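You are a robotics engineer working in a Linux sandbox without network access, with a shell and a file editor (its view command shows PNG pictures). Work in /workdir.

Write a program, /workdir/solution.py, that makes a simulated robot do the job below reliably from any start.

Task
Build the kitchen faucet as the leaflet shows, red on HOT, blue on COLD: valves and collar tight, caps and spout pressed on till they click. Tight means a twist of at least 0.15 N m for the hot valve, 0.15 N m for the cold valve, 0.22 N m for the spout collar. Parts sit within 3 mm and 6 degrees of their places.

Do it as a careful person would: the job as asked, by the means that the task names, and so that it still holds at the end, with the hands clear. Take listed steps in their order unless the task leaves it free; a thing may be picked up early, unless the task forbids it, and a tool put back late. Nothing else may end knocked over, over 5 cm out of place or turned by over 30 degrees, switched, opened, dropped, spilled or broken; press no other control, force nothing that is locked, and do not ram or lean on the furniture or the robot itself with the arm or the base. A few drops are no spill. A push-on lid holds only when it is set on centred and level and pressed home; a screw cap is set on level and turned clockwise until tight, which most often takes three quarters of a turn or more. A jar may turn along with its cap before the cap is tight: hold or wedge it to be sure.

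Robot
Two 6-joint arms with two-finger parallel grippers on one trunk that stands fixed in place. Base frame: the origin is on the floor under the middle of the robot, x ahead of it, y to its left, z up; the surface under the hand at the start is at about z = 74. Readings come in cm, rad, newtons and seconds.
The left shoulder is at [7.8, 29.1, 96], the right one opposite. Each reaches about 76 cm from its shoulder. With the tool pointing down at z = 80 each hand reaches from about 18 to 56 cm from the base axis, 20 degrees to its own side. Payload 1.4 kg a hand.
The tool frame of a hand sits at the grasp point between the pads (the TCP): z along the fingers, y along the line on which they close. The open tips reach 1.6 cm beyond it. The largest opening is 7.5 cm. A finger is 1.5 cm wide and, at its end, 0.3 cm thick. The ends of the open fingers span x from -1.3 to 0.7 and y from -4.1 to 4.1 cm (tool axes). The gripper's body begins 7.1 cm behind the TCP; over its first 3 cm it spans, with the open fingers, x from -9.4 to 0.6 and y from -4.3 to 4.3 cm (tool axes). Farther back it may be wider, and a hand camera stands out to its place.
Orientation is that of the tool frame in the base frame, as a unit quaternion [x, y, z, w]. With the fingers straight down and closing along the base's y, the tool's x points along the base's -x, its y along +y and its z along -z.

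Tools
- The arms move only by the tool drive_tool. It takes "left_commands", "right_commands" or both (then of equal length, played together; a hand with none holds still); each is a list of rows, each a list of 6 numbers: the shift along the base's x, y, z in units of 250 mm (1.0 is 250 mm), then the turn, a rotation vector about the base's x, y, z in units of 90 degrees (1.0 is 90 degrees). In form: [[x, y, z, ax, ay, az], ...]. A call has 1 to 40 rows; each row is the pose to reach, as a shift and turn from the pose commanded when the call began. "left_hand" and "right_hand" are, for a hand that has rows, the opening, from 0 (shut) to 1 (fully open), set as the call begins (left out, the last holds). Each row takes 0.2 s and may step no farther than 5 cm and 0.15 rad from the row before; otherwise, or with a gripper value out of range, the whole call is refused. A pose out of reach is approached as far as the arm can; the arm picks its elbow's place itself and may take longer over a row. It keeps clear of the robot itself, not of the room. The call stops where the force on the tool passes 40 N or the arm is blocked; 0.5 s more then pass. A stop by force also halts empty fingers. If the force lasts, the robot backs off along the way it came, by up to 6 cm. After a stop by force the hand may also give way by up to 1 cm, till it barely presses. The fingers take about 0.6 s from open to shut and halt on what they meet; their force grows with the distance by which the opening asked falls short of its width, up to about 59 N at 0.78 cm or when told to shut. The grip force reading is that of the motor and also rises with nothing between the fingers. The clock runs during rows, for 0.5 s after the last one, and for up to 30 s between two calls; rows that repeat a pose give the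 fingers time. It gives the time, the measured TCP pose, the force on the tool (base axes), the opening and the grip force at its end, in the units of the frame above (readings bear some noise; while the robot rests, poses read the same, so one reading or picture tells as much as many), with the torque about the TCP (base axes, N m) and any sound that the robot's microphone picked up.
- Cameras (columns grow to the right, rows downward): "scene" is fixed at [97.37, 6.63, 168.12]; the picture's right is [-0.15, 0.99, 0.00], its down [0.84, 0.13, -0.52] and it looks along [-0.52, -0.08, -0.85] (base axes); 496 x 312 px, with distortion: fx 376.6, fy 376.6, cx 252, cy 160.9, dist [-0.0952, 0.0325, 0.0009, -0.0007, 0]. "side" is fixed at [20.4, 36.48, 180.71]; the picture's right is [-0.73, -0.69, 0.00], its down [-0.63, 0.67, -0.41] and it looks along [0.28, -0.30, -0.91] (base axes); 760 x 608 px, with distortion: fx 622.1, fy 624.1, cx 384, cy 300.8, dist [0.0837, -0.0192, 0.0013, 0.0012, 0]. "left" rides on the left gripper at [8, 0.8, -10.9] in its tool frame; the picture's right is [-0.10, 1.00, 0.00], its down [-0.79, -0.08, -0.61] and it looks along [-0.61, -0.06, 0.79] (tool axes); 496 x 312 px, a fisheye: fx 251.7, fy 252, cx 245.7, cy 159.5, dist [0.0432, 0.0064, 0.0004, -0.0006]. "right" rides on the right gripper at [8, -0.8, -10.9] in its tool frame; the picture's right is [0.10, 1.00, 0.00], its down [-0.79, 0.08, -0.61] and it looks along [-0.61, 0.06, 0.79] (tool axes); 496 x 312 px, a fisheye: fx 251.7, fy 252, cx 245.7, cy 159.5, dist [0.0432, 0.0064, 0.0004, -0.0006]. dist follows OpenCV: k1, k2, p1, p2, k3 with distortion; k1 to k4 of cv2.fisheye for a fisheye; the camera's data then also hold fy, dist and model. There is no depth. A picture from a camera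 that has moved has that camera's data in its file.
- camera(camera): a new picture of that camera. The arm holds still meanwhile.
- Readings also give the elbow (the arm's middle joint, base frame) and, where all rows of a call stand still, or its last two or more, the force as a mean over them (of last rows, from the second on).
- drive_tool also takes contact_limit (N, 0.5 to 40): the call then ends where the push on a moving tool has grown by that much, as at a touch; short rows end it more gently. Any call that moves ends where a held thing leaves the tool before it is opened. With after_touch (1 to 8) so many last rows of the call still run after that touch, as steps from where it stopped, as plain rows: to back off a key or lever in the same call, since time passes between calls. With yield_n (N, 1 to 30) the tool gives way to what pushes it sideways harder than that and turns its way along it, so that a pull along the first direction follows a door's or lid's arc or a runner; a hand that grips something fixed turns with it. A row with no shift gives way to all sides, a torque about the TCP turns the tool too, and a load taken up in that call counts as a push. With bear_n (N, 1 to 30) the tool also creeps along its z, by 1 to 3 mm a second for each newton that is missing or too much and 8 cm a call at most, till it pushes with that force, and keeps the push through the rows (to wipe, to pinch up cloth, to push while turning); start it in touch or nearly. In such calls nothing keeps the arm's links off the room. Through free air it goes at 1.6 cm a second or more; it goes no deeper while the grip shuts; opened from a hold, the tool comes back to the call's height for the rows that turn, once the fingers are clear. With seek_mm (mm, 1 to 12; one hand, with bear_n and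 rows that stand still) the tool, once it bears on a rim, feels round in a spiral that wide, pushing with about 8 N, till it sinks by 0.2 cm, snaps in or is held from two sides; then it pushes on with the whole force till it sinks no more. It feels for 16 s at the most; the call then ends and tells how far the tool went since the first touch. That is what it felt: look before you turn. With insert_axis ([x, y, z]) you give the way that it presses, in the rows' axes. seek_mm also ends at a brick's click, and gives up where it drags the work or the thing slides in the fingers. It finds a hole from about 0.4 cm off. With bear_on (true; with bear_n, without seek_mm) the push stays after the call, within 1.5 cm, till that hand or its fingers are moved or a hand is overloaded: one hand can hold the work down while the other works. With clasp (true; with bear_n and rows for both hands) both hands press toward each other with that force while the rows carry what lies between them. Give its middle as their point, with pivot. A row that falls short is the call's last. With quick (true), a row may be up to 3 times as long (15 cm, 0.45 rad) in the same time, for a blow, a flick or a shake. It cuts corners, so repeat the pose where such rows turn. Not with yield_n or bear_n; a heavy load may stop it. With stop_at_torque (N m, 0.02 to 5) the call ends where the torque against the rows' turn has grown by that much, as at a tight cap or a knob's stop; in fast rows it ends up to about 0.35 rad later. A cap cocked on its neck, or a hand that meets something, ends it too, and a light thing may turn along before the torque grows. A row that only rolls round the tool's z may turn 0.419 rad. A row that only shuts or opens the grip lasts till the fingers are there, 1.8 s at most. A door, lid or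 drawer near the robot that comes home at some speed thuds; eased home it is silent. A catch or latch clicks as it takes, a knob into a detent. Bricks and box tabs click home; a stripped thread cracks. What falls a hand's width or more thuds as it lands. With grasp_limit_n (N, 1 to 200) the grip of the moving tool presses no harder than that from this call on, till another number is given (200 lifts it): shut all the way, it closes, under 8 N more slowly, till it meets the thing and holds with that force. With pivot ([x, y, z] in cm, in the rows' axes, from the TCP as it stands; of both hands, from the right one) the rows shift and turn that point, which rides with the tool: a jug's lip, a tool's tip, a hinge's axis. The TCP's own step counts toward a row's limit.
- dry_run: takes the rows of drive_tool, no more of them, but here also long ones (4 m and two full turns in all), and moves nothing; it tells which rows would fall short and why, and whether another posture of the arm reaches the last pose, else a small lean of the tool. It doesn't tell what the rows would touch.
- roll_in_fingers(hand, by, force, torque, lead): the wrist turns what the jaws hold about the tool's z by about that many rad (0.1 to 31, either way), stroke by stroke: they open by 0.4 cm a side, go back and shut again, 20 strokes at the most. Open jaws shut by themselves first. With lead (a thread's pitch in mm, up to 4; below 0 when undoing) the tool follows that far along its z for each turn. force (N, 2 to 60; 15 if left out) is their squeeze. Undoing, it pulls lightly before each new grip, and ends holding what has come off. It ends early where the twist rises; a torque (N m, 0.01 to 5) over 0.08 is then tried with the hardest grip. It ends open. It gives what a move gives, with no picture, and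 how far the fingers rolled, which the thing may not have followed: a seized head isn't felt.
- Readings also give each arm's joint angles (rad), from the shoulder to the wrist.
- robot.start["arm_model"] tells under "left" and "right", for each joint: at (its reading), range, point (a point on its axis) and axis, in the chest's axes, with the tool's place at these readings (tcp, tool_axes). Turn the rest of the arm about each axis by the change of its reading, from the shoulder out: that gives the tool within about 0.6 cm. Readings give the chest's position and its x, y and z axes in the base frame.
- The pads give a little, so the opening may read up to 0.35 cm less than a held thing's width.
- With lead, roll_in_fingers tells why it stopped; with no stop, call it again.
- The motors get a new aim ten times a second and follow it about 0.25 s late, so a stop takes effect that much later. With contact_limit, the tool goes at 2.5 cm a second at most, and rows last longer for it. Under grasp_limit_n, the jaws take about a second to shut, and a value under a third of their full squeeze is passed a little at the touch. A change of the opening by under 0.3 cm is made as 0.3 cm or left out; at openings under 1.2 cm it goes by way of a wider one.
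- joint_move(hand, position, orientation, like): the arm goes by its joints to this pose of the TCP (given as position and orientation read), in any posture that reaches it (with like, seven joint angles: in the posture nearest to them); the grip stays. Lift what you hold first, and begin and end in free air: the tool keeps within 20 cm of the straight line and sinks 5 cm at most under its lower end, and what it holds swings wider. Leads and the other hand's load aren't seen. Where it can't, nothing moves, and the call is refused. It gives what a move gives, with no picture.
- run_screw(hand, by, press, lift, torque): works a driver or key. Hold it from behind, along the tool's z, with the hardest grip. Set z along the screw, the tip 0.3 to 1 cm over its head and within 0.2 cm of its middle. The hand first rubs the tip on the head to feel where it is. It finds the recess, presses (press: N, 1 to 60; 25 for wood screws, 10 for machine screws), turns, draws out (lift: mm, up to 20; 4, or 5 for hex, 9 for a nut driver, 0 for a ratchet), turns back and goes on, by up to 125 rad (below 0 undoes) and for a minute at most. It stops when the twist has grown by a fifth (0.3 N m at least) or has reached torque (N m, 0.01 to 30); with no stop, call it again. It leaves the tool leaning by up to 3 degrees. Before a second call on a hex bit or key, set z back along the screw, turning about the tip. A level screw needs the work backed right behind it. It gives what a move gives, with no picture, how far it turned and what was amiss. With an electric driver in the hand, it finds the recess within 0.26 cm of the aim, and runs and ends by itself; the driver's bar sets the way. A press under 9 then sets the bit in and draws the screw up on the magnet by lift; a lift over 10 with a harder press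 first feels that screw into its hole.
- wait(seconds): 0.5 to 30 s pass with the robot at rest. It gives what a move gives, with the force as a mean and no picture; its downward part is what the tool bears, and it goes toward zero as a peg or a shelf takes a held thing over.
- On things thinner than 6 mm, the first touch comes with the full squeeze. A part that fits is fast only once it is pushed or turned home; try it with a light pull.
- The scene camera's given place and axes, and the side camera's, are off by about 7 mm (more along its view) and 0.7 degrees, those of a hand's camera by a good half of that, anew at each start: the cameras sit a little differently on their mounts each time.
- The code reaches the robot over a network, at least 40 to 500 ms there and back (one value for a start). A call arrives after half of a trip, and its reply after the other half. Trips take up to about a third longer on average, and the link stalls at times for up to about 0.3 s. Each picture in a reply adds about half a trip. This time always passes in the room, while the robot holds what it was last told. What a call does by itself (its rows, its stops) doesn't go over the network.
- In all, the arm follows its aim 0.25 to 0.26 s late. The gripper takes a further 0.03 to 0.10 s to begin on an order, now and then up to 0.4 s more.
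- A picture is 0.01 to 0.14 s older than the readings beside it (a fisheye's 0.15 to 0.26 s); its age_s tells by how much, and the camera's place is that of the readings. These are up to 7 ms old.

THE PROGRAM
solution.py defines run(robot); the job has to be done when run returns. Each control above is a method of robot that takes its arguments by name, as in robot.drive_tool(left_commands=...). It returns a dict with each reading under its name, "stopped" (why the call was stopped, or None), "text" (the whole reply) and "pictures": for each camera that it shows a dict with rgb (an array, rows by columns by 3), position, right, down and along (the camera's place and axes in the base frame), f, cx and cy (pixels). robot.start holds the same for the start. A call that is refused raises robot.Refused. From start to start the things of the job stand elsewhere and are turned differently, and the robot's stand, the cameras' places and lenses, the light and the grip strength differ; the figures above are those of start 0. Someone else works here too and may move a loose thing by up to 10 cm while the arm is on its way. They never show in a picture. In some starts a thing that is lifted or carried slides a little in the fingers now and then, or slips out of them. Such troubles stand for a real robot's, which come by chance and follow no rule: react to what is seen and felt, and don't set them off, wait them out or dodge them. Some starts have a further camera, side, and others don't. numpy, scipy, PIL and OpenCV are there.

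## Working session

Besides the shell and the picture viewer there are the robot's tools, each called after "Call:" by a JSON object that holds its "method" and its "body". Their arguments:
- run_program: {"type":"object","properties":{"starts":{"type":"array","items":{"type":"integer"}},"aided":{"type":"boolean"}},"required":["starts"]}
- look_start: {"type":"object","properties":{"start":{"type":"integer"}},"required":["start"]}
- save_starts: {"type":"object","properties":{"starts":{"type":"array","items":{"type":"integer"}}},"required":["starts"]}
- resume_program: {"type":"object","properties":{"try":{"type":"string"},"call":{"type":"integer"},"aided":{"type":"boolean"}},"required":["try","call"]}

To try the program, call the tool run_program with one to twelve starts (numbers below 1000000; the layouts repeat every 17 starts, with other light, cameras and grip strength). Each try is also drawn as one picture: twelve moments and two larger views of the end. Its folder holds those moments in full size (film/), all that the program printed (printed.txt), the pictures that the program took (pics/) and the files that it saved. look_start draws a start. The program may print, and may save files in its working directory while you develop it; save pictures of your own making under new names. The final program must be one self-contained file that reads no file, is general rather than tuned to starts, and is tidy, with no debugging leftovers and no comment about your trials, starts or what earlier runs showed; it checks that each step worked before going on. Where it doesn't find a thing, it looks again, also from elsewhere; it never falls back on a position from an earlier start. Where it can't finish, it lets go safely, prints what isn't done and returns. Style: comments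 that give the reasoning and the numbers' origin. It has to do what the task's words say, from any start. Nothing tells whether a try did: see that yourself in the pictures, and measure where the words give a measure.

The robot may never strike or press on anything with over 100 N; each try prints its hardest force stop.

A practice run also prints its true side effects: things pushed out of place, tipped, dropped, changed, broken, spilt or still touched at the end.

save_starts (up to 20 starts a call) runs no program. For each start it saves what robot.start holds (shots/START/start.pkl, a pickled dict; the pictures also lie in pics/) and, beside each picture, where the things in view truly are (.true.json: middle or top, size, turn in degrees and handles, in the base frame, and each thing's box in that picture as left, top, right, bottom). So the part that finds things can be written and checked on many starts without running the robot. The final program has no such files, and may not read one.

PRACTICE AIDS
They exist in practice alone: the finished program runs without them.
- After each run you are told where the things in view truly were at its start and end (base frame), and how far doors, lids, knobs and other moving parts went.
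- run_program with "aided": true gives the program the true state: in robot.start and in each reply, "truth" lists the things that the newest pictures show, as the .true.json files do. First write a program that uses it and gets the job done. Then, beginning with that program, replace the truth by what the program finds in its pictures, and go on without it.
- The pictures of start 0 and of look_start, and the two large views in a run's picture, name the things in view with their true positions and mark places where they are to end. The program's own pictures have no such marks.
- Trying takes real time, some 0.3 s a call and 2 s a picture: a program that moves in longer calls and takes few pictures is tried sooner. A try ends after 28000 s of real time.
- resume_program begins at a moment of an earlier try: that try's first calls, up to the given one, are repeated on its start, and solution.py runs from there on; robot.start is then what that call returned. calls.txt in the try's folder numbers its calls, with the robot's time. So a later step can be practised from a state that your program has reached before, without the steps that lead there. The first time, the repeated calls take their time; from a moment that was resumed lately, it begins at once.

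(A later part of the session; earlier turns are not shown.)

```bash
cd /workdir; cat dev/h.py dv.py dev/g3.py mk.sh
```

```text
# ---------------------------------------------------------------- dev harness
import os,pickle,time,traceback,resource
np.set_printoptions(precision=2,suppress=True,linewidth=200)
START=int(os.getcwd().split('start')[-1]); LOG=open('log.txt','w',buffering=1)
NAMES={'jumper washer':WASHER,'hot valve':HOT_VALVE,'cold valve':COLD_VALVE,'valve shroud':SHROUD,'cross handle':HANDLE,'hot index cap':HOT_CAP,'cold index cap':COLD_CAP,'spout seal':SEAL,'spout collar':COLLAR,'swan neck spout':SPOUT}
BY={k.name:k for k in PARTS}
FAU=[(53.5,0),(48.5,0),(38.5,-5),(43.5,-5),(43.5,5),(53.5,-5),(53.5,5),(43.5,-5),(38.5,5),(53.5,5),(48.5,5),(53.5,0),(53.5,5),(53.5,-5),(43.5,0),(43.5,0),(53.5,5)][START%17]
SEEN={}; J=None; NP=[0]; NC=[0]; TRUTH=[[]]; CTX=['']
def log(*a): LOG.write(f"[{NC[0]} {J.rig.readings['clock']:.0f}s] "+' '.join(str(x) for x in a)+'\n')
def pack(t): return t and (t.shape.name,t.pose)
def state(j):
    s=j.scene
    return dict(cal={a.name:(a.errors,a.fingertips) for a in j.arms},held={a.name:pack(a.held) for a in j.arms},scene=s and (s.faucet.pose,s.spout_board,s.valve_board,s.leaflet,[pack(q) for q in s.loose],[pack(q) for q in s.built],s.hot_is_left))
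def restore(j,d):
    for a in j.arms: a.errors,a.fingertips=d['cal'][a.name]
    F,sb,vb,lf,L,B,h=d['scene']; s=j.scene=Scene(F); s.spout_board,s.valve_board,s.leaflet,s.hot_is_left=sb,vb,lf,h
    s.loose=[Thing(BY[n],T) for n,T in L]; [setattr(q,'rating',.9) for q in s.loose]; s.built=[Thing(BY[n],T) for n,T in B]
def versus(q):
    "estimate minus truth of the middle, in the true frame"
    G=shift(*FAU)@inverse(J.scene.faucet.pose); m=carry(G,q.middle); c=[t for t in TRUTH[0] if NAMES.get(t['name']) is q.shape]
    if not c: return 'no truth'
    t=min(c,key=lambda t:distance(t['centre'],m)); return f"err {m-t['centre']} tilt {math.degrees(math.acos(min(1,q.pose[2,2]))):.0f}/{t['tilt']} true {t['centre']} yaw {t['yaw']}"
_call=Rig.call
def call(s,name,**k):
    r=_call(s,name,**k); NC[0]+=1
    if name=='camera':
        NP[0]+=1; TRUTH[0]=r.get('truth') or []; SEEN.update({(t['name'],k):t for t in TRUTH[0] if t['name'] in NAMES for k in [[u for u in TRUTH[0] if u['name']==t['name']].index(t)]}); p=dict(r['pictures'][k['camera']]); p['rgb']=cv2.imencode('.png',p['rgb'])[1]
        pickle.dump(dict(cam=k['camera'],tag=CTX[0],n=NP[0],call=NC[0],pic=p,r={a:b for a,b in s.readings.items() if a not in('pictures','text','arm_model','truth')},truth=r.get('truth'),state=state(J)),open(f'snap{NP[0]:04d}.pkl','wb'))
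    else:
        x=[l for l in r['text'].split('\n') if 'heard' in l or 'reach' in l]
        if x or (r['stopped'] and 'asked' not in r['stopped']): log('   !',r['stopped'],*[l[:200] for l in x])
    return r
Rig.call=call
def traced(cls,name,show):
    f=getattr(cls,name)
    def g(s,*a,**k):
        old=CTX[0]; CTX[0]=name
        try: r=f(s,*a,**k)
        except Setback as e: log('  ',name,'SETBACK',e); raise
        finally: CTX[0]=old
        x=show(s,r,*a,**k)
        if x: log('  ',name,x)
        return r
    setattr(cls,name,g)
def tl(T): return round(math.degrees(math.acos(-T[2,2])))
def sup(q): return ' '.join(f'{f.support:.2f}/{f.count}' for f in q.fits)
def names(L): return [(q.shape.name,round(float(q.rating),2),np.round(q.middle,1).tolist()) for q in L]
traced(Job,'next_move',lambda s,m,part,step,*a,**k: f"{part.shape.name} "+('NONE' if m.arm is None else f"{m.arm.name} grip {HANDLING[part.shape].grips.index(m.grip)} cost {m.cost:.1f} tilt {tl(m.pick)}>{tl(m.put)} from {part.middle} rest {None if m.rest is None else (place_of(m.rest),upright(m.rest))}"))
traced(Job,'inspect',lambda s,r,part,arm: f"pic {NP[0]} {r[0].rating:.2f} {sup(r[0])} moved {r[0].middle-part.middle} {versus(r[0])}")
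_search=Job.search; WHOLE=[0]
def search(s,p,near=None,**k):
    if near is None and NP[0]>40:
        WHOLE[0]+=1
        if WHOLE[0]>2: raise Defeat('dev: too many searches')
    before=list(s.scene.loose); m=[x.name for x in s.scene.missing()]; CTX[0]='search'; _search(s,p,near,**k)
    log(f"   search pic {NP[0]} for {m} near {near} {k} found {names([q for q in s.scene.loose if q not in before])} truth",[(t['name'],t['centre'],t['tilt']) for t in SEEN.values() if NAMES[t['name']].name in m])
Job.search=search
traced(Job,'take',lambda s,r,m,part,p: f"pic {NP[0]} {SUP[0][-1]} width {m.arm.width} force {m.arm.reading('grasp_force')} hold {place_of(m.arm.held.pose)}")
traced(Job,'set_down',lambda s,r,*a: 'ok')
traced(Job,'lay_aside',lambda s,r,*a: 'ok')
traced(Job,'comb',lambda s,r,*a: f'{r}')
traced(Job,'measure',lambda s,r,arm,step,**k: f"pic {NP[0]} d {r:.2f} off {s.sideways(arm,step)[:2]} z {arm.holding().pose[2,3]:.2f} hold {place_of(arm.held.pose)} {SUP[0][-1-bool(k.get('may_have_slid')):]} {versus(arm.holding())}")
traced(Job,'check',lambda s,r,arm,step,h,g: f"pic {NP[0]} {r[1]} rating {r[0].rating:.2f} {SUP[0][-1-len(g):]} off {place_of(r[0].pose)-place_of(s.goal(step,h))} {versus(r[0])}")
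traced(Job,'strokes',lambda s,r,*a: f"{r[0].name} {np.array(r[1:])}")
traced(Job,'screw',lambda s,r,*a: f"tight")
traced(Job,'insert',lambda s,r,*a: None)
traced(Job,'holds_twist',lambda s,r,arm,c,t: f"{r} need {t:.2f} {TR[-6:]}")
traced(Job,'approach',lambda s,r,arm,g: not r and f"FAILED {place_of(arm.pose)-place_of(g)}")
SUP=[[]]; TR=[]; _loc=Thing.located
def located(s,*a,**k):
    r=_loc(s,*a,**k); SUP[0]=(SUP[0]+[sup(r)])[-4:]; return r
Thing.located=located
TRACE=open('trace.pkl','wb'); SINK=[None]; _send=Arm.send
def send(s,poses,**k):
    a0=s.aim; r=_send(s,poses,**k)
    pickle.dump(dict(n=NC[0],ctx=CTX[0],arm=s.name,a0=a0,aim=poses[-1],rows=len(poses),k=k,ok=r,read=s.read_pose(),true=s.pose,q=s.reading('joint angles'),f=s.reading('force'),t=s.reading('ft_torque'),w=s.width,clock=s.rig.readings['clock']),TRACE); TRACE.flush()
    TR.append(s.reading('ft_torque')[2])
    if SINK[0] is not None: SINK[0].append(f"{zof(s):.2f}/{s.reading('force')[2]:.0f}")
    if 'stop_at_torque' in k: STROKES.append(f"{'' if r else '!'}{s.reading('ft_torque')[2]:.2f}/{s.reading('force')[2]:.0f}/{s.pose[2,3]:.2f}/{s.width}")
    return r
STROKES=[]; _screw=Job.screw
def screw(s,*a):
    try: return _screw(s,*a)
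    finally: log('     strokes',*STROKES); STROKES.clear()
Job.screw=screw
def zof(a): return a.holding().pose[2,3] if a.held else carry(a.pose,[.13,0,TIP])[2]
Arm.send=send; _sink=Job.sink
def sink(s,arm,depth,push,*a,**k):
    SINK[0]=[f"{zof(arm):.2f}/{arm.reading('force')[2]:.0f}"]
    try: return _sink(s,arm,depth,push,*a,**k)
    finally: log(f'   sink {depth:.2f} {push}',*(SINK[0] if len(SINK[0])<14 else SINK[0][:3]+['..']+SINK[0][-10:]),'' if arm.held is None else f'foot {place_of(inverse(s.scene.faucet.pose)@arm.holding().pose)[:2]}'); SINK[0]=None
Job.sink=sink; _do=Job.do
def do(s,step): log('STEP',step.name); return _do(s,step)
Job.do=do
_print=print
def print(*a): log('>>',*a); _print(*[str(x)[:90] for x in a])
_survey=Job.survey; FRESH=[False]
def survey(j):
    f=f'/workdir/v/cache{START}.pkl'
    if os.path.exists(f) and not FRESH[0]: return restore(j,pickle.load(open(f,'rb')))
    _survey(j); log('survey',NP[0],'faucet',j.scene.faucet.pose[:2,3]-FAU,j.scene.hot_is_left,'missing',[k.name for k in j.scene.missing()],'cpu',round(time.process_time()))
    log('loose',[(q.shape.name,round(float(q.rating),2)) for q in j.scene.loose])
    pickle.dump(state(j),open(f,'wb'))
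Job.survey=survey; _init=Job.__init__
def init(j,robot):
    global J
    pickle.dump(dict(robot.start),open('start.pkl','wb')); _init(j,robot); J=j
Job.__init__=init
def begin(robot): j=Job(robot); j.survey(); return j
def guarded(f):
    def run(robot):
        try: f(robot)
        except Exception: x=traceback.format_exc(); log(x); _print(x[-200:])
        log('END cpu',round(time.process_time()),'MB',resource.getrusage(0).ru_maxrss//1024,'pics',NP[0])
    return run
# dev helpers on top of the src modules
import glob,pickle,json,types,time,sys
from tl import st,tr,save,grid,lab,big
for _f in sorted(glob.glob('/workdir/src/*.py')): exec(compile(open(_f).read(),_f,'exec'))
np.set_printoptions(precision=2,suppress=True,linewidth=170)
class FakeRobot:
    def __init__(s,start): s.start=start
def arms_of(start):
    rig=Rig(FakeRobot(start)); return rig,{n:Arm(rig,n) for n in SIDES}
def pic_of(arms,rec):
    a=arms[rec['cam']]; a.rig.readings=rec['r']; p=Picture(a,rec['pic']); p.truth=rec.get('truth'); p.tag=rec.get('tag'); p.n=rec.get('n'); return p
def dots(im,uv,s,col=(255,0,255),r=1.0):
    for u in ((np.asarray(uv).reshape(-1,2)+.5)*s-.5):
        if abs(u).max()<5000: cv2.circle(im,tuple(np.round(u*16).astype(int).tolist()),int(16*r),col,-1,cv2.LINE_AA,4)
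def recs(d): return [pickle.load(open(f,'rb')) for f in sorted(glob.glob(glob.glob(f'/workdir/runs/{d}')[0]+'/snap*.pkl'))]
def load(d):
    R=recs(d); rig,A=arms_of(st(int(d.split('start')[1])%17)); return A,[pic_of(A,r) for r in R]
def overlay(p,pieces,pose,s=2,others=(),im=None,col=(255,0,255)):
    if im is None: im=big(p.rgb,s)
    eye=carry(inverse(pose),place_of(p.pose)); sp=3*min(25,distance(place_of(p.pose),place_of(pose)))/252
    rows=np.concatenate([q.edges(eye,sp) for q in pieces]); rows=rows[~hidden(eye,rows[:,:3],pieces)]
    P=carry(pose,rows[:,:3]); P=P[~hidden(place_of(p.pose),P,others)]; dots(im,p.project(P),s,col); return im
def crop(im,p,pt,s,h=40):
    u,v=np.round((p.project(np.array(pt,float))+.5)*s).astype(int); h=int(h*s)
    return cv2.getRectSubPix(im,(2*h,2*h),(float(u),float(v)))
def calib(A,P,start=None):
    for a in A.values(): find_fingertips(a,[p for p in P if p.arm is a and p.tag=='table'])
    f=spot_faucet([p for p in P if p.tag=='table']) if start is None else start
    S=Scene(f[0][1]); F=S.faucet
    F.fits=[x for x in [Thing(FAUCET,g).fit(p,.7,.05) for p,g in f] if x.support>.45]; mis=calibrate(F)
    for it in range(3):
        for p in P: p.reckon()
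        F.fits=[x for x in [F.fit(p,(.5,.25,.15)[it],(.025,.015,.01)[it]) for p in P] if x.support>.45 and x.count>80]; mis=calibrate(F)
    for p in P: p.reckon()
    return S,mis
def zoom(p,pieces,pose,pt,h=30,size=330,others=(),both=False):
    s=size/2/h; c=p.project(np.array(pt,float)); M=np.array([[s,0,size/2-s*c[0]],[0,s,size/2-s*c[1]]])
    im=cv2.warpAffine(p.rgb,M,(size,size),flags=cv2.INTER_CUBIC); raw=im.copy()
    if pieces:
        eye=carry(inverse(pose),place_of(p.pose)); sp=2*distance(place_of(p.pose),pt)/252
        rows=np.concatenate([q.edges(eye,sp) for q in pieces]); rows=rows[~hidden(eye,rows[:,:3],pieces)]
        P=carry(pose,rows[:,:3]); P=P[~hidden(place_of(p.pose),P,others)]; dots(im,p.project(P)@M[:,:2].T+M[:,2],1,(255,0,255),1.1)
    return np.hstack([raw,im]) if both else im
def tpose(t):
    c=t['centre']; L=t['size'][2]
    if t['tilt']>60: return shift(*c)@spin(Z,math.radians(t['yaw']))@spin(Y,math.pi/2)@shift(z=-L/2)
    return shift(c[0],c[1],t['foot_top_z'][0])@spin(Z,math.radians(t['yaw']))
def refload(i):
    FXY,CAL=pickle.load(open('/workdir/v/ref.pkl','rb')); R=recs(f'018_start{i}'); rig,A=arms_of(st(i))
    for h in A: A[h].errors=CAL[i][h]
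    return shift(*FXY[i]),A,[pic_of(A,r) for r in R]
def mosaic(P,T,hx,hy,z,k=.1,pw=8):
    x,y=np.meshgrid(np.arange(hx,-hx,-k),np.arange(hy,-hy,-k),indexing='ij'); Q=carry(T,np.dstack([x,y,0*x+z])); num=den=0
    for p in P:
        uv=p.project(Q); w=sample(p.free,uv)*(30/np.linalg.norm(Q-place_of(p.pose),axis=-1))**pw; num=num+sample(p.smooth,uv)*w[...,None]; den=den+w
    return (num/(den[...,None]+1e-6)).astype(np.uint8)
def truths(P):
    out=[]
    for p in P:
        for t in p.truth or []:
            if not any(o['name']==t['name'] and distance(o['centre'],t['centre'])<1 for o in out): out.append(t)
    return out
KN={'jumper washer':WASHER,'hot valve':HOT_VALVE,'cold valve':COLD_VALVE,'valve shroud':SHROUD,'cross handle':HANDLE,'hot index cap':HOT_CAP,'cold index cap':COLD_CAP,'spout seal':SEAL,'spout collar':COLLAR,'swan neck spout':SPOUT}
BY={k.name:k for k in PARTS}
def detload(i):
    E,F,sb,vb,lf,L=pickle.load(open(f'/workdir/v/det{i}.pkl','rb')); R=[r for r in recs(f'018_start{i}') if r['tag']!='narrow']; rig,A=arms_of(st(i))
    for h in A: A[h].errors,A[h].fingertips=E[h]
    S=Scene(F); S.spout_board,S.valve_board,S.leaflet=sb,vb,lf; S.loose=[Thing(BY[n],T) for n,T,r in L]
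    S.G=F@inverse(shift(*pickle.load(open('/workdir/v/ref.pkl','rb'))[0][i]))
    return S,A,[pic_of(A,r) for r in R]
def show(q,h=None,size=240,n=3,both=False):
    return [lab(zoom(f.picture,q.shape.pieces,f.pose,q.middle,h=h or 1.25*q.shape.size*252/distance(place_of(f.picture.pose),q.middle),size=size,others=f.picture.own_hand,both=both),f'{q.shape.name} {f.support:.2f}') for f in q.fits[:n]]
FAU={i:v for i,v in enumerate([(53.5,0),(48.5,0),(38.5,-5),(43.5,-5),(43.5,5),(53.5,-5),(53.5,5),(43.5,-5),(38.5,5),(53.5,5),(48.5,5),(53.5,0),(53.5,5),(53.5,-5),(43.5,0),(43.5,0),(53.5,5)])}
def true_thing(t):
    k=KN[t['name']]; c=np.array(t['centre'])
    if k is SPOUT: return Thing(k,shift(*c[:2],c[2]-8.55)@spin(Z,math.radians(t['yaw']+90))@shift(5.5))
    tilt=math.radians(t['tilt']); R=spin(Z,math.radians(t['yaw']))@spin(Y,tilt)
    return Thing(k,shift(*c)@R@shift(*-k.middle))
def true_scene(i):
    rig,A=arms_of(st(i)); S=Scene(shift(*FAU[i])); T=tr(i)
    if i<12:
        D,_,P=detload(i); Gi=inverse(D.G); S.leaflet=Gi@D.leaflet; S.spout_board=Gi@D.spout_board; S.valve_board=Gi@D.valve_board
        for t in truths(P):
            if not any(o['name']==t['name'] and distance(o['centre'],t['centre'])<1 for o in T): T.append(t)
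    else:
        S.leaflet=shift(FAU[i][0]+18,FAU[i][1]+5)
        for t in T:
            if t['name']=='valve board': S.valve_board=shift(*t['centre'][:2])@spin(Z,math.radians(t['yaw']+90))
            if 'swan' in t['name']: S.spout_board=raised(true_thing(t).pose,-75)@inverse(SOCKET); S.spout_board[2,3]=0
    S.loose=[true_thing(t) for t in T if t['name'] in KN]
    if i<12:
        for q in S.loose:
            c=[o for o in D.loose if o.shape is q.shape and distance(carry(Gi,o.middle),q.middle)<1.3]
            if c and (not upright(q.pose) or q.shape is SEAL): q.pose=shift(*(q.middle-carry(Gi,c[0].middle)))@Gi@c[0].pose
    return S,A
def snap(run,n):
    "picture n of a harness run, with the state it was taken in"
    d=glob.glob(f'/workdir/runs/{run}')[0]; r=pickle.load(open(f'{d}/snap{n:04d}.pkl','rb')); r['pic']['rgb']=cv2.imdecode(r['pic']['rgb'],1)
    i=int(d.split('start')[1]); s=st(i%17)
    if i>=17 and os.path.exists(d+'/start.pkl'): s=pickle.load(open(d+'/start.pkl','rb'))
    rig,A=arms_of(s); D=r['state']
    for h in A: A[h].errors,A[h].fingertips=D['cal'][h]; A[h].held=D['held'][h] and Thing(BY[D['held'][h][0]],D['held'][h][1])
    p=pic_of(A,r); p.A=A; p.r=r['r']; p.call=r['call']; p.S=None
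    if D['scene']:
        F,sb,vb,lf,L,B,h=D['scene']; S=p.S=Scene(F); S.spout_board,S.valve_board,S.leaflet,S.hot_is_left=sb,vb,lf,h
        S.loose=[Thing(BY[n],T) for n,T in L]; S.built=[Thing(BY[n],T) for n,T in B]; p.G=F@inverse(shift(*FAU[i%17]))
    return p
def sheet(run,ns,name='s',cols=4,s=1):
    ims=[]
    for n in ns:
        p=snap(run,n); ims.append(lab(cv2.resize(p.rgb,None,fx=s,fy=s,interpolation=cv2.INTER_AREA if s<1 else cv2.INTER_CUBIC),f'{n} {p.arm.name} {p.tag} {p.r["clock"]:.0f}'))
    save(grid(ims,cols),name)
import os
def trace(run):
    f=open(glob.glob(f'/workdir/runs/{run}')[0]+'/trace.pkl','rb'); out=[]
    while True:
        try: out.append(pickle.load(f))
        except Exception: return out

run=guarded(run)
#!/bin/bash
# mk.sh exp : experiment build from all src modules, the dev harness and a dev file
cd /workdir; cat src/*.py dev/h.py dev/$1.py > solution.py; python3 -m py_compile solution.py
```

```bash
cd /workdir; cat src/45_fit.py src/55_parts.py
```

```text
# ------------------------------------------------------------------ fitting shapes to pictures

BORE, MIRROR = 7, 8      # two more: the dark inside of a hole, and chrome that shows the table when upright
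# Typical colours, of which only the differences count. An edge of chrome may go either way.
TINTS = np.array([[85, 105, 112], [150, 115, 65], [170, 125, 30], [150, 30, 35], [30, 50, 130],
                  [25, 25, 25]], float)


def contrast(inner, outer):
    """The colour step to expect across an edge, as a unit vector; zero if any will do."""
    if BORE in (inner, outer) or BLACK in (inner, outer):
        return np.full(3, (outer in (BORE, BLACK)) - float(inner in (BORE, BLACK))) / math.sqrt(3)
    if max(inner, outer) >= PALE:
        return np.zeros(3)
    step = TINTS[inner] - TINTS[outer]
    return unit(step - step.mean())


def edge_rows(points, along, outward, cue):
    return np.hstack(np.broadcast_arrays(points, along, outward, cue))


def carried_edges(pose, rows):
    return np.c_[carry(pose, rows[:, :3]), rows[:, 3:6] @ pose[:3, :3].T, rows[:, 6:9] @ pose[:3, :3].T, rows[:, 9:]]


class Lathe:
    """A piece that is round about its z. Its outline runs from the foot outward, up and inward;
    each corner (radius, height, material) names the material up to the next. The first and
    the last corner make no rim."""

    def __init__(self, outline, pose=np.eye(4)):
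        self.pose, self.back = pose, inverse(pose)
        self.corners, self.materials = np.array([c[:2] for c in outline], float), [c[2] for c in outline[:-1]]
        steps = np.diff(self.corners, axis=0)
        self.normals = unit(np.c_[steps[:, 1], -steps[:, 0]])
        self.low = self.corners[:, 1].min() - 0.1
        closed = np.r_[self.corners, [(self.corners[:, 0].min(), z) for z in self.corners[[-1, 0], 1]]]
        cells = np.round((closed - [0, self.low]) / 0.04).astype(np.int32)
        section = np.zeros(cells.max(0)[::-1] + 3, np.uint8)
        self.section = cv2.erode(cv2.fillPoly(section, [cells], 1), np.ones((3, 3))) > 0

    def contains(self, points):
        local = carry(self.back, points)
        row = np.clip((local[..., 2] - self.low) / 0.04 + 0.5, 0, self.section.shape[0] - 1)
        column = np.minimum(np.hypot(local[..., 0], local[..., 1]) / 0.04 + 0.5, self.section.shape[1] - 1)
        return self.section[row.astype(int), column.astype(int)]

    def material_at(self, points):
        """The material of the outline's outermost band at each point's height."""
        height = carry(self.back, points)[:, 2:]
        (r, low), high = self.corners[:-1].T, self.corners[1:, 1]
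        return np.array(self.materials)[(r * (height >= low) * (height < high)).argmax(1)]

    def edges(self, eye, spacing):
        """Rows of point, direction, outward side and colour step, for the edges that face the eye."""
        eye = carry(self.back, eye)
        rows = [np.zeros((0, 12))]
        for k, (r, z) in enumerate(self.corners[:-1]):
            normal, material = self.normals[k], self.materials[k]
            # The two lines along which the band after this corner is seen edge-on.
            cosine = (r - normal[1] * (eye[2] - z) / (normal[0] + 1e-9)) / (math.hypot(*eye[:2]) + 1e-9)
            if normal[0] > 0.05 and abs(cosine) < 0.98 and material != BORE:
                dr, dz = self.corners[k + 1] - self.corners[k]
                count = round(math.hypot(dr, dz) / spacing)
                share = (np.arange(count)[:, None] + 0.5) / max(count, 1)
                for angle in heading(eye) + math.acos(cosine) * np.array([-1, 1]):
                    out = np.array([math.cos(angle), math.sin(angle), 0])
                    rows.append(edge_rows((r + share * dr) * out + (z + share * dz) * UP, dr * out + dz * UP,
                                          normal[0] * out + normal[1] * UP, contrast(material, TOP)))
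            if k > 0 and r > 0:
                angle = np.linspace(0, 2 * math.pi, max(6, round(2 * math.pi * r / spacing)), endpoint=False)
                out = np.c_[np.cos(angle), np.sin(angle), 0 * angle]
                points, along = r * out + z * UP, np.cross(UP, out)
                before, after = (n[0] * out + n[1] * UP for n in self.normals[k - 1:k + 1])
                below, above = (((eye - points) * n).sum(1) > 0 for n in (before, after))
                earlier = self.materials[k - 1]
                behind = BORE if BORE in (earlier, material) else TOP
                onward = np.cross(after, along)
                for seen, outward, cue in ((below & above, onward, contrast(earlier, material)),
                                           (below & ~above, after, contrast(earlier, behind)),
                                           (above & ~below, before, contrast(material, behind))):
                    rows.append(edge_rows(points, along, outward, cue)[seen])
        return carried_edges(self.pose, np.concatenate(rows))


class Prism:
    """An upright piece with flat sides; its corners are given anticlockwise."""

    def __init__(self, corners, low, high, material):
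        self.corners, self.low, self.high, self.material = np.c_[corners, np.zeros(len(corners))], low, high, material
        self.sides = np.roll(self.corners, -1, 0) - self.corners
        self.normals = unit(np.cross(self.sides, UP))

    def contains(self, points):
        inside = (points @ self.normals.T < (self.corners * self.normals).sum(1) - 0.05).all(-1)
        return inside & (points[..., 2] > self.low + 0.05) & (points[..., 2] < self.high - 0.05)

    def material_at(self, points):
        return np.full(len(points), self.material)

    def edges(self, eye, spacing):
        rows = []
        for k, (corner, side, normal) in enumerate(zip(self.corners, self.sides, self.normals)):
            low, high = corner + self.low * UP, corner + self.high * UP
            for start, way, other in ((low, side, -UP), (high, side, UP), (low, high - low, self.normals[k - 1])):
                facing = int((eye - start) @ normal > 0) + int((eye - start) @ other > 0)
                count = round(np.linalg.norm(way) / spacing / 1.5)
                if facing and count:
                    points = start + (np.arange(count)[:, None] + 0.5) / count * way
                    rows.append(edge_rows(points, way, normal + other, contrast(self.material, TOP) * (facing == 1)))
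        return np.concatenate(rows)


class Bend:
    """A chrome tube bent to half a circle, which stands over its middle in the x-z plane."""

    def __init__(self, middle, radius, thickness):
        self.middle, self.radius, self.thickness = np.array(middle, float), radius, thickness

    def contains(self, points):
        x, y, z = np.moveaxis(points - self.middle, -1, 0)
        return (z > 0) & (np.hypot(np.hypot(x, z) - self.radius, y) < self.thickness - 0.05)

    def material_at(self, points):
        return np.full(len(points), PALE)

    def edges(self, eye, spacing):
        angle = np.linspace(0, math.pi, round(math.pi * self.radius / spacing))
        out = np.c_[np.cos(angle), 0 * angle, np.sin(angle)]
        core, along = self.middle + self.radius * out, np.cross(out, [0, 1, 0])
        aside = unit(np.cross(along, eye - core))
        toward = np.cross(aside, along)
        lean = self.thickness / ((eye - core) * toward).sum(1, keepdims=True)
        sides = [sign * aside * np.sqrt(np.maximum(1 - lean ** 2, 0)) + lean * toward for sign in (-1, 1)]
        return np.concatenate([edge_rows(core + self.thickness * side, along, side, np.zeros(3)) for side in sides])


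class Fingers:
    """A hand's two fingers at this opening, with the body behind them."""

    def __init__(self, opening, pose=np.eye(4)):
        self.opening, self.pose = opening, pose
        z, far, inner, outer = FINGER.T
        outline = np.r_[np.c_[far, inner, z][::-1], np.c_[0 * z + FINGER_NEAR_EDGE, outer, z]]
        self.outlines = [(outline + [0, opening / 2, 0]) * [1, sign, 1] for sign in (1, -1)]

    def contains(self, points):
        x, y, z = np.moveaxis((points - place_of(self.pose)) @ self.pose[:3, :3], -1, 0)
        far, inner, outer = (np.interp(-z, -FINGER[:, 0], column) for column in FINGER.T[1:])
        inner = np.where(z > FINGER[-1, 0], inner + 0.05, -FULL_OPENING)
        return ((z < TIP - 0.05) & (z > -22) & (x > far + 0.05) & (x < FINGER_NEAR_EDGE - 0.05)
                & (np.abs(y) > inner + self.opening / 2) & (np.abs(y) < self.opening / 2 + outer - 0.05))

    def edges(self, eye, spacing):
        """Their outline as the hand's own camera sees it."""
        rows = []
        for sign, outline in zip((1, -1), self.outlines):
            for start, end in zip(outline[3:], outline[4:]):
                count = math.ceil(distance(start, end) / spacing)
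                points = start + (np.arange(count)[:, None] + 0.5) / count * (end - start)
                rows.append(edge_rows(points, end - start, sign * np.cross(eye - start, end - start), contrast(BLACK, TOP)))
        return np.concatenate(rows)


def hidden(eye, points, pieces):
    """Which points have one of the pieces between them and the eye."""
    reach = np.linalg.norm(eye - points, axis=-1)[..., None, None]
    steps = np.minimum(np.geomspace(0.15, 30, 36)[:, None], reach)
    along = points[..., None, :] + steps * unit(eye - points)[..., None, :]
    return np.any([piece.contains(along).any(-1) for piece in pieces], axis=0) & (len(pieces) > 0)


def edges_near(picture, pieces, pose, pivot, width, others):
    """For the shape's visible edges: how far across each the picture's three best edges lie
    (pixels, within width), how clear they are (0 to 1), and how they move with the pivot."""
    eye = place_of(picture.pose)
    local_eye = carry(inverse(pose), eye)
    spacing = 3.0 * distance(eye, place_of(pivot)) / picture.focal[0]
    rows = np.concatenate([piece.edges(local_eye, spacing) for piece in pieces])
    points, cue = carry(pose, rows[:, :3]), rows[:, 9:]
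    pixels = picture.project(points)
    seen = sample(picture.plain, pixels) > 0.99
    seen[seen] = ~(hidden(local_eye, rows[seen, :3], pieces) | hidden(eye, points[seen], list(others) + picture.own_hand))
    if not seen.any():
        return np.zeros((0, 3)), np.zeros((0, 3)), np.zeros((0, 6))
    rows, points, cue, pixels = rows[seen], points[seen], cue[seen], pixels[seen]
    slope = (picture.project(points[:, None] + 0.01 * np.eye(3)) - pixels[:, None]) / 0.01
    along = unit(np.einsum("ni,nij->nj", rows[:, 3:6] @ pose[:3, :3].T, slope))
    across = along[:, ::-1] * [1, -1]
    pull = np.einsum("nij,nj->ni", slope, across)
    side = np.sign((pull * (rows[:, 6:9] @ pose[:3, :3].T)).sum(1))[:, None]
    across, pull = across * side, pull * side

    # Two lines of samples cross each edge: their sum shows steps across it, their difference
    # shows steps along it, which belong to something else.
    offsets = np.arange(-width - 1.5, width + 1.6, 0.5)
    line = pixels[:, None] + offsets[:, None] * across[:, None]
    one, two = sample(picture.smooth, np.array([line - along[:, None], line + along[:, None]]))
    level = (one + two)[:, 2:-2].mean(-1) / 2 + 20
    step, askew = ((one + two)[:, :-4] - (one + two)[:, 4:]) / 2, (one - two)[:, 2:-2]
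    by_cue = cue.any(1)[:, None]
    step, askew = (np.where(by_cue, 1.5 * (v * cue[:, None]).sum(-1), np.linalg.norm(v, axis=-1)) for v in (step, askew))
    clear = np.maximum(step - np.abs(askew), 0) / level * (sample(picture.plain, line[:, 2:-2]) > 0.5)
    before, peak, after = step[:, :-2], step[:, 1:-1], step[:, 2:]
    clear = np.where((peak > before) & (peak >= after), clear[:, 1:-1], 0)
    where = offsets[3:-3] + 0.25 * np.clip((before - after) / np.minimum(before - 2 * peak + after, -1e-6), -1, 1)
    best = np.argsort(-clear / (1 + (offsets[3:-3] / width) ** 2), axis=1)[:, :3]
    where, clear = np.take_along_axis(where, best, 1), np.take_along_axis(clear, best, 1)
    motion = np.c_[pull @ pivot[:3, :3], np.cross(points - place_of(pivot), pull) @ pivot[:3, :3]]
    return where, clear ** 2 / (clear ** 2 + 0.15 ** 2), motion


def offset(A, B):
    """Shift and turn from pose A to pose B, in A's axes."""
    return np.concatenate([place_of(B) - place_of(A), rotvec_between(A, B)], -1) @ np.kron(np.eye(2), A[:3, :3])


class Fit:
    """The pose at which a thing's edges lie best on those in a picture.

    The thing may be off by about spread: three shifts (cm) along and three turns (rad) about the
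    axes of pivot. Afterwards, support is the share of its edges that were found, count how many
    were in view, and doubt the covariance of the pivot's pose."""

    def __init__(self, thing, picture, pivot, spread, others=()):
        self.picture, self.pose, self.pivot, self.support, self.count = picture, thing.pose, pivot, 0.0, 0
        ray = (place_of(pivot) - place_of(picture.pose)) @ pivot[:3, :3]
        pixel = np.linalg.norm(ray) / picture.focal[0]
        wide = np.clip(2.5 * (spread[:3].max() + 2 * spread[3:5].max()) / pixel, 3, 14)
        # The first round starts from many poses, since any edge nearby can trap a single one.
        for width, tries, blurs in ((wide, 60, np.geomspace(wide / 3, 0.8, 7)), (4, 1, (1.5, 1, 0.8, 0.7)),
                                    (2.5, 1, (0.7, 0.6, 0.6))):
            where, clear, motion = edges_near(picture, thing.shape.pieces, self.pose, self.pivot, width, others)
            if len(where) < 8:
                self.support = 0.0
                return
            so_far = offset(pivot, self.pivot)
            moves = np.random.default_rng(0).normal(size=(tries, 6)) * spread * (np.arange(tries) > 0)[:, None]
            for blur in blurs:
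                match = clear * np.exp(-0.5 * ((where - (moves @ motion.T)[..., None]) / blur) ** 2)
                aim, weight = where[np.arange(len(where)), match.argmax(-1)], 0.5 * match.max(-1) / blur ** 2
                sureness = (motion.T * weight[:, None]) @ motion
                pull = (weight * aim) @ motion - so_far / spread ** 2
                moves = np.linalg.solve(sureness + np.diag(spread ** -2), pull[..., None])[..., 0]
            match = (clear * np.exp(-0.5 * ((where - (moves @ motion.T)[..., None]) / 0.8) ** 2)).max(-1)
            best = np.argmax(match.sum(1) - (((moves + so_far) / spread) ** 2).sum(1))
            self.pivot = self.pivot @ frame(moves[best, :3], moves[best, 3:])
            self.pose = self.pivot @ inverse(pivot) @ thing.pose
            self.support, self.count = match[best].mean(), len(where)
        # A third of a pixel of bias in the outline spoils the distance and lean of a small thing.
        bias = pixel / 3 / thing.shape.size
        self.doubt = np.linalg.inv(sureness[best] + 0.1 * np.eye(6)) + np.diag(np.repeat([picture.play, bias + 0.002], 3) ** 2)
        self.doubt[:3, :3] += np.outer(ray, ray) * bias ** 2


class Shape:
    """Pieces that belong together, with the middle and the radius of the whole."""

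    def __init__(self, pieces, middle, size):
        self.pieces, self.middle, self.size = pieces, np.array(middle, float), size


class Thing:
    """A shape at some pose. It can serve as a piece of a larger shape."""

    def __init__(self, shape, pose):
        self.shape, self.pose, self.fits = shape, pose, []
        self.support = self.rating = 0.0

    @property
    def middle(self):
        return carry(self.pose, self.shape.middle)

    def contains(self, points):
        inside = (points - self.middle) ** 2 @ np.ones(3) < (self.shape.size + 0.3) ** 2
        local = carry(inverse(self.pose), points[inside])
        inside[inside] = np.any([piece.contains(local) for piece in self.shape.pieces], axis=0)
        return inside

    def edges(self, eye, spacing):
        eye = carry(inverse(self.pose), eye)
        return carried_edges(self.pose, np.concatenate([piece.edges(eye, spacing) for piece in self.shape.pieces]))

    def fit(self, picture, shifts, turns, others=()):
        return Fit(self, picture, shift(*self.middle), spread_of(shifts, turns), others)

    def located(self, pictures, spread, others=(), pivot=None):
        """The thing at the pose that suits all pictures, each counted by what it is sure of."""
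        pivot = shift(*self.middle) if pivot is None else pivot
        thing = self
        for leeway in (spread, np.minimum(spread, spread_of(0.15, 0.05))):
            fits = [Fit(thing, picture, thing.pose @ inverse(self.pose) @ pivot, leeway, others) for picture in pictures]
            fits = [fit for fit in fits if fit.support > 0]
            total, pull = np.diag(spread ** -2), np.zeros(6)
            for fit in fits:
                weight = np.linalg.inv(fit.doubt) * (fit.support / max(f.support for f in fits)) ** 4
                total, pull = total + weight, pull + weight @ offset(pivot, fit.pivot)
            move = np.linalg.solve(total, pull)
            thing = Thing(self.shape, pivot @ frame(move[:3], move[3:]) @ inverse(pivot) @ self.pose)
        thing.fits = fits
        thing.support = sum(fit.support * fit.count for fit in fits) / (sum(fit.count for fit in fits) + 5)
        return thing


def spread_of(shifts, turns):
    return np.r_[np.broadcast_to(shifts, 3), np.broadcast_to(turns, 3)]


# ------------------------------------------------------------------ searching the table

CELL = 0.25


class Overview:
    """What the pictures show together at each place and height over a part of the table."""

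    def __init__(self, pictures, low, high, cell=CELL, ground=None, trust=lambda eye, points: 1.0):
        """Heights count from ground(places) if that is given, else from the floor.
        trust(eye, points) tells how much a picture from there says about these points."""
        self.pictures, self.trust, self.cell, self.layers = pictures, trust, cell, {}
        self.grid = np.stack(np.meshgrid(*[np.arange(a, b, cell) for a, b in zip(low, high)], indexing="ij"), -1)
        self.ground = ground(self.grid) if ground else np.zeros(self.grid.shape[:2])

    def layer(self, height):
        """Each material's share at this height, near pictures counting most; 0 where none shows it."""
        if height not in self.layers:
            points = np.dstack([self.grid, self.ground + height])
            total, weights = np.zeros(points.shape[:2] + (PALE + 1,), np.float32), np.full(points.shape[:2], 0.03)
            for picture in self.pictures:
                # Weights change slowly, so every fourth cell will do for them.
                eye, few = place_of(picture.pose), points[2::4, 2::4]
                coarse = (30 / np.linalg.norm(few - eye, axis=-1)) ** 3 * sample(np.full_like(picture.free, 255), picture.project(few))
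                coarse[coarse <= 0.1] = 0
                coarse[coarse > 0.1] *= self.trust(eye, few[coarse > 0.1])
                weight = cv2.resize(coarse, points.shape[1::-1])
                seen = weight > 0.02
                pixels = np.full(points.shape[:2] + (2,), -9.0)
                pixels[seen] = picture.project(points[seen])
                weight = (weight * sample(picture.free, pixels)).astype(np.float32)
                total += sample(picture.materials, pixels) * weight[..., None]
                weights += weight
            self.layers[height] = (total / weights[..., None]).astype(np.float32)
        return self.layers[height]

    def match(self, pattern, yaw):
        """Score of a pattern (rows of x, y, height, material, weight) laid on each place."""
        cells = np.round(pattern[:, :2] @ spin(Z, yaw)[:2, :2].T / self.cell).astype(int)
        reach, score = np.abs(cells).max(), 0
        for height, material in np.unique(pattern[:, 2:4], axis=0):
            mine = (pattern[:, 2] == height) & (pattern[:, 3] == material)
            kernel = np.zeros((2 * reach + 1,) * 2, np.float32)
            np.add.at(kernel, tuple((cells[mine] + reach).T), pattern[mine, 4])
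            layer = np.ascontiguousarray(self.layer(height)[..., int(material)])
            score = score + cv2.filter2D(layer, -1, kernel, borderType=cv2.BORDER_CONSTANT)
        return score

    def best(self, pattern, yaws, allowed, least):
        """The pose on the floor of the pattern's best place, if it scores at least that."""
        scores = np.where(allowed, [self.match(pattern, yaw) for yaw in yaws], -np.inf)
        k, i, j = np.unravel_index(scores.argmax(), scores.shape)
        return shift(*self.grid[i, j]) @ spin(Z, yaws[k]) if scores[k, i, j] >= least else None


def patch(half_x, half_y, height, material, weight, at=(0.0, 0.0), hole=(0.0, 0.0)):
    """Pattern rows for a rectangle, or a frame round a hole, whose weights add up to weight."""
    x, y = (v.ravel() for v in np.meshgrid(np.arange(-half_x, half_x + 0.01, CELL), np.arange(-half_y, half_y + 0.01, CELL)))
    kept = (np.abs(x) >= hole[0]) | (np.abs(y) >= hole[1])
    return np.stack(np.broadcast_arrays(x[kept] + at[0], y[kept] + at[1], height, material, weight / kept.sum()), -1)


# ------------------------------------------------------------------ the loose parts

# A part's frame has its origin in the middle of its foot and its z upward, as it is built in.
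# Its shape (cm) was measured in close pictures.

def lying(height, tilt=math.pi / 2):
    """A part's pose at rest on level 0, its foot's middle at height, tilted toward x."""
    return shift(z=height) @ spin(Y, tilt)


def upside_down(length):
    return lying(length, math.pi)


PATTERN_HEIGHTS = np.array([0.25, 0.45, 1.1, 2.0, 3.0, 4.5])


class Kind(Shape):
    """One kind of part. It can rest standing or in the given poses, and looks the same after a
    turn by period about its axis. Edge fits of it usually find that share of its edges."""

    def __init__(self, name, pieces, rests, usual, period=0.0):
        self.name, self.usual, self.period = name, usual, period
        axis = np.arange(-14, 4, 0.2)
        points = np.stack(np.meshgrid(axis, axis[axis > -4], np.arange(0.1, 18, 0.2)), -1).reshape(-1, 3)
        self.body = points[np.any([piece.contains(points) for piece in pieces], axis=0)]
        middle = (self.body.min(0) + self.body.max(0)) / 2
        super().__init__(pieces, middle, np.linalg.norm(self.body - middle, axis=1).max())
        self.rests = [shift(*-carry(rest, self.middle)[:2]) @ rest for rest in [np.eye(4)] + rests]

    def pattern(self, rest):
        """Pattern rows for the part at rest: its colours inside of it, and not in a rim round it."""
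        axis = np.arange(-round(self.size + 1.5), round(self.size + 1.5) + 0.1, CELL)
        heights = PATTERN_HEIGHTS[PATTERN_HEIGHTS < carry(rest, self.body)[:, 2].max()]
        grid = np.stack(np.meshgrid(axis, axis, heights, indexing="ij"), -1)
        local, material = carry(inverse(rest), grid), np.full(grid.shape[:3], -1)
        for piece in self.pieces:
            inside = piece.contains(local)
            material[inside] = piece.material_at(local[inside])
        away = ndimage.distance_transform_edt((material < 0).all(-1), CELL)
        rim = grid[(away > 0.4) & (away < 1.3)].reshape(-1, 3)
        material[material == MIRROR] = -1 if abs(rest[2, 2]) > 0.9 else PALE
        materials, counts = np.unique(material[(material >= 0) & (material != BORE)], return_counts=True)
        rows = []
        for each, share in zip(materials, np.sqrt(counts) / np.sqrt(counts).sum()):
            mine = grid[material == each]
            for points, weight in ((mine, share), (rim[np.isin(rim[:, 2], mine[:, 2])], -share)):
                rows.append(np.c_[points, np.tile([each, weight / len(points)], (len(points), 1))])
        return np.concatenate(rows)

    def yaws(self, rest):
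        """The turns about the vertical that make a difference in this rest."""
        upright = abs(rest[2, 2]) > 0.99
        return np.arange(0, max(self.period if upright else 2 * math.pi, 0.1) - 0.01, math.radians(15))


def all_of(material, corners):
    return [(r, z, material) for r, z in corners]


def valve(name, colour):
    corners = np.arange(6) * math.pi / 3 + math.pi / 6
    return Kind(name, [
        Lathe(all_of(BRASS, [(0, 0), (0.82, 0), (0.82, 0.77)])),
        Prism(1.5 * np.c_[np.cos(corners), np.sin(corners)], 0.77, 2.32, BRASS),
        Lathe([(0.97, 2.32, BRASS), (0.97, 2.7, colour)] + all_of(BRASS, [
            (0.97, 3.4), (0.82, 3.7), (0.35, 3.7), (0.35, 6.7), (0, 6.7)]))], [lying(1.3)], 0.5, math.pi / 3)


def cap(name, colour, usual):
    outline = all_of(colour, [(0, 0), (0.97, 0), (0.97, 1.17), (0, 1.5)])
    return Kind(name, [Lathe(outline)], [lying(0.97)], usual)


WASHER = Kind("washer", [Lathe(all_of(BLACK, [(0, 0), (0.92, 0)]) + all_of(BRASS, [
    (0.92, 0.38), (0.92, 0.52), (0.27, 0.52), (0.27, 2.8), (0, 2.8)]))], [lying(1.03, math.radians(106))], 0.55)
HOT_VALVE, COLD_VALVE = valve("hot valve", RED), valve("cold valve", BLUE)
SHROUD = Kind("shroud", [Lathe(all_of(MIRROR, [(1.9, 0), (2.1, 0)]) + all_of(PALE, [
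    (2.1, 3.78), (1.52, 4.68), (1.2, 5.2), (0.42, 5.2), (0.42, 4.9)]))],
    [lying(2.1), upside_down(5.2)], 0.43)
BALL = [(0.38, 2.06), (0.62, 2.38), (0.62, 2.78), (0.3, 3.0), (0, 3.0)]
BAR = all_of(PALE, [(r, -z) for r, z in BALL[::-1]] + BALL)
HANDLE = Kind("handle", [Lathe(all_of(PALE, [(0.44, 0.3), (0.44, 0), (1.18, 0), (1.18, 1.6), (0.44, 1.6), (0.44, 1.3)]))]
              + [Lathe(BAR, shift(z=0.8) @ spin(axis, math.pi / 2)) for axis in (X, Y)], [], 0.38, math.pi / 2)
HOT_CAP, COLD_CAP = cap("hot cap", RED, 0.75), cap("cold cap", BLUE, 0.52)
RING = all_of(BLACK, [(1.07, 0.25), (1.07, 0), (1.7, 0), (1.7, 0.5), (1.07, 0.5), (1.07, 0.25)])
SEAL = Kind("seal", [Lathe(RING)], [], 0.6)
SEAL_HOLD = 2.8      # the opening at which the soft seal is held, and which squeezes it along its y
SQUEEZED_SEAL = Shape([Lathe(RING, np.diag([0.98, SEAL_HOLD / 3.4, 1, 1]))], SEAL.middle, SEAL.size)
COLLAR = Kind("collar", [Lathe([(0.95, 1.0, BORE)] + all_of(PALE, [
    (0.95, 0), (1.6, 0), (1.7, 0.07), (1.7, 1.58), (1.62, 1.65), (1.62, 2.53), (1.62, 4.65), (1.47, 4.8)])
    + [(0.85, 4.8, BORE), (0.85, 3.8)])], [lying(1.7), upside_down(4.8)], 0.38)
ARC_HEIGHT, ARC_RADIUS = 10.7, 5.5
SPOUT = Kind("spout", [
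    Lathe([(0, 0, BRASS), (0.75, 0, BRASS), (0.75, 0.4, BLACK), (0.75, 0.9, BRASS)] + all_of(PALE, [
        (0.75, 2.2), (1.1, 2.2), (1.1, 3.0), (0.9, 3.0), (0.9, ARC_HEIGHT)])),
    Bend((-ARC_RADIUS, 0, ARC_HEIGHT), ARC_RADIUS, 0.9),
    Lathe(all_of(PALE, [(0, 8.7), (1.1, 8.7), (1.1, 10.2), (0.9, 10.2), (0.9, ARC_HEIGHT)]), shift(-2 * ARC_RADIUS))],
    [shift(z=1.0) @ spin(X, side * math.pi / 2) for side in (-1, 1)], 0.4, 2 * math.pi)
PARTS = [WASHER, WASHER, HOT_VALVE, COLD_VALVE, SHROUD, SHROUD, HANDLE, HANDLE, HOT_CAP, COLD_CAP, SEAL, COLLAR, SPOUT]
```

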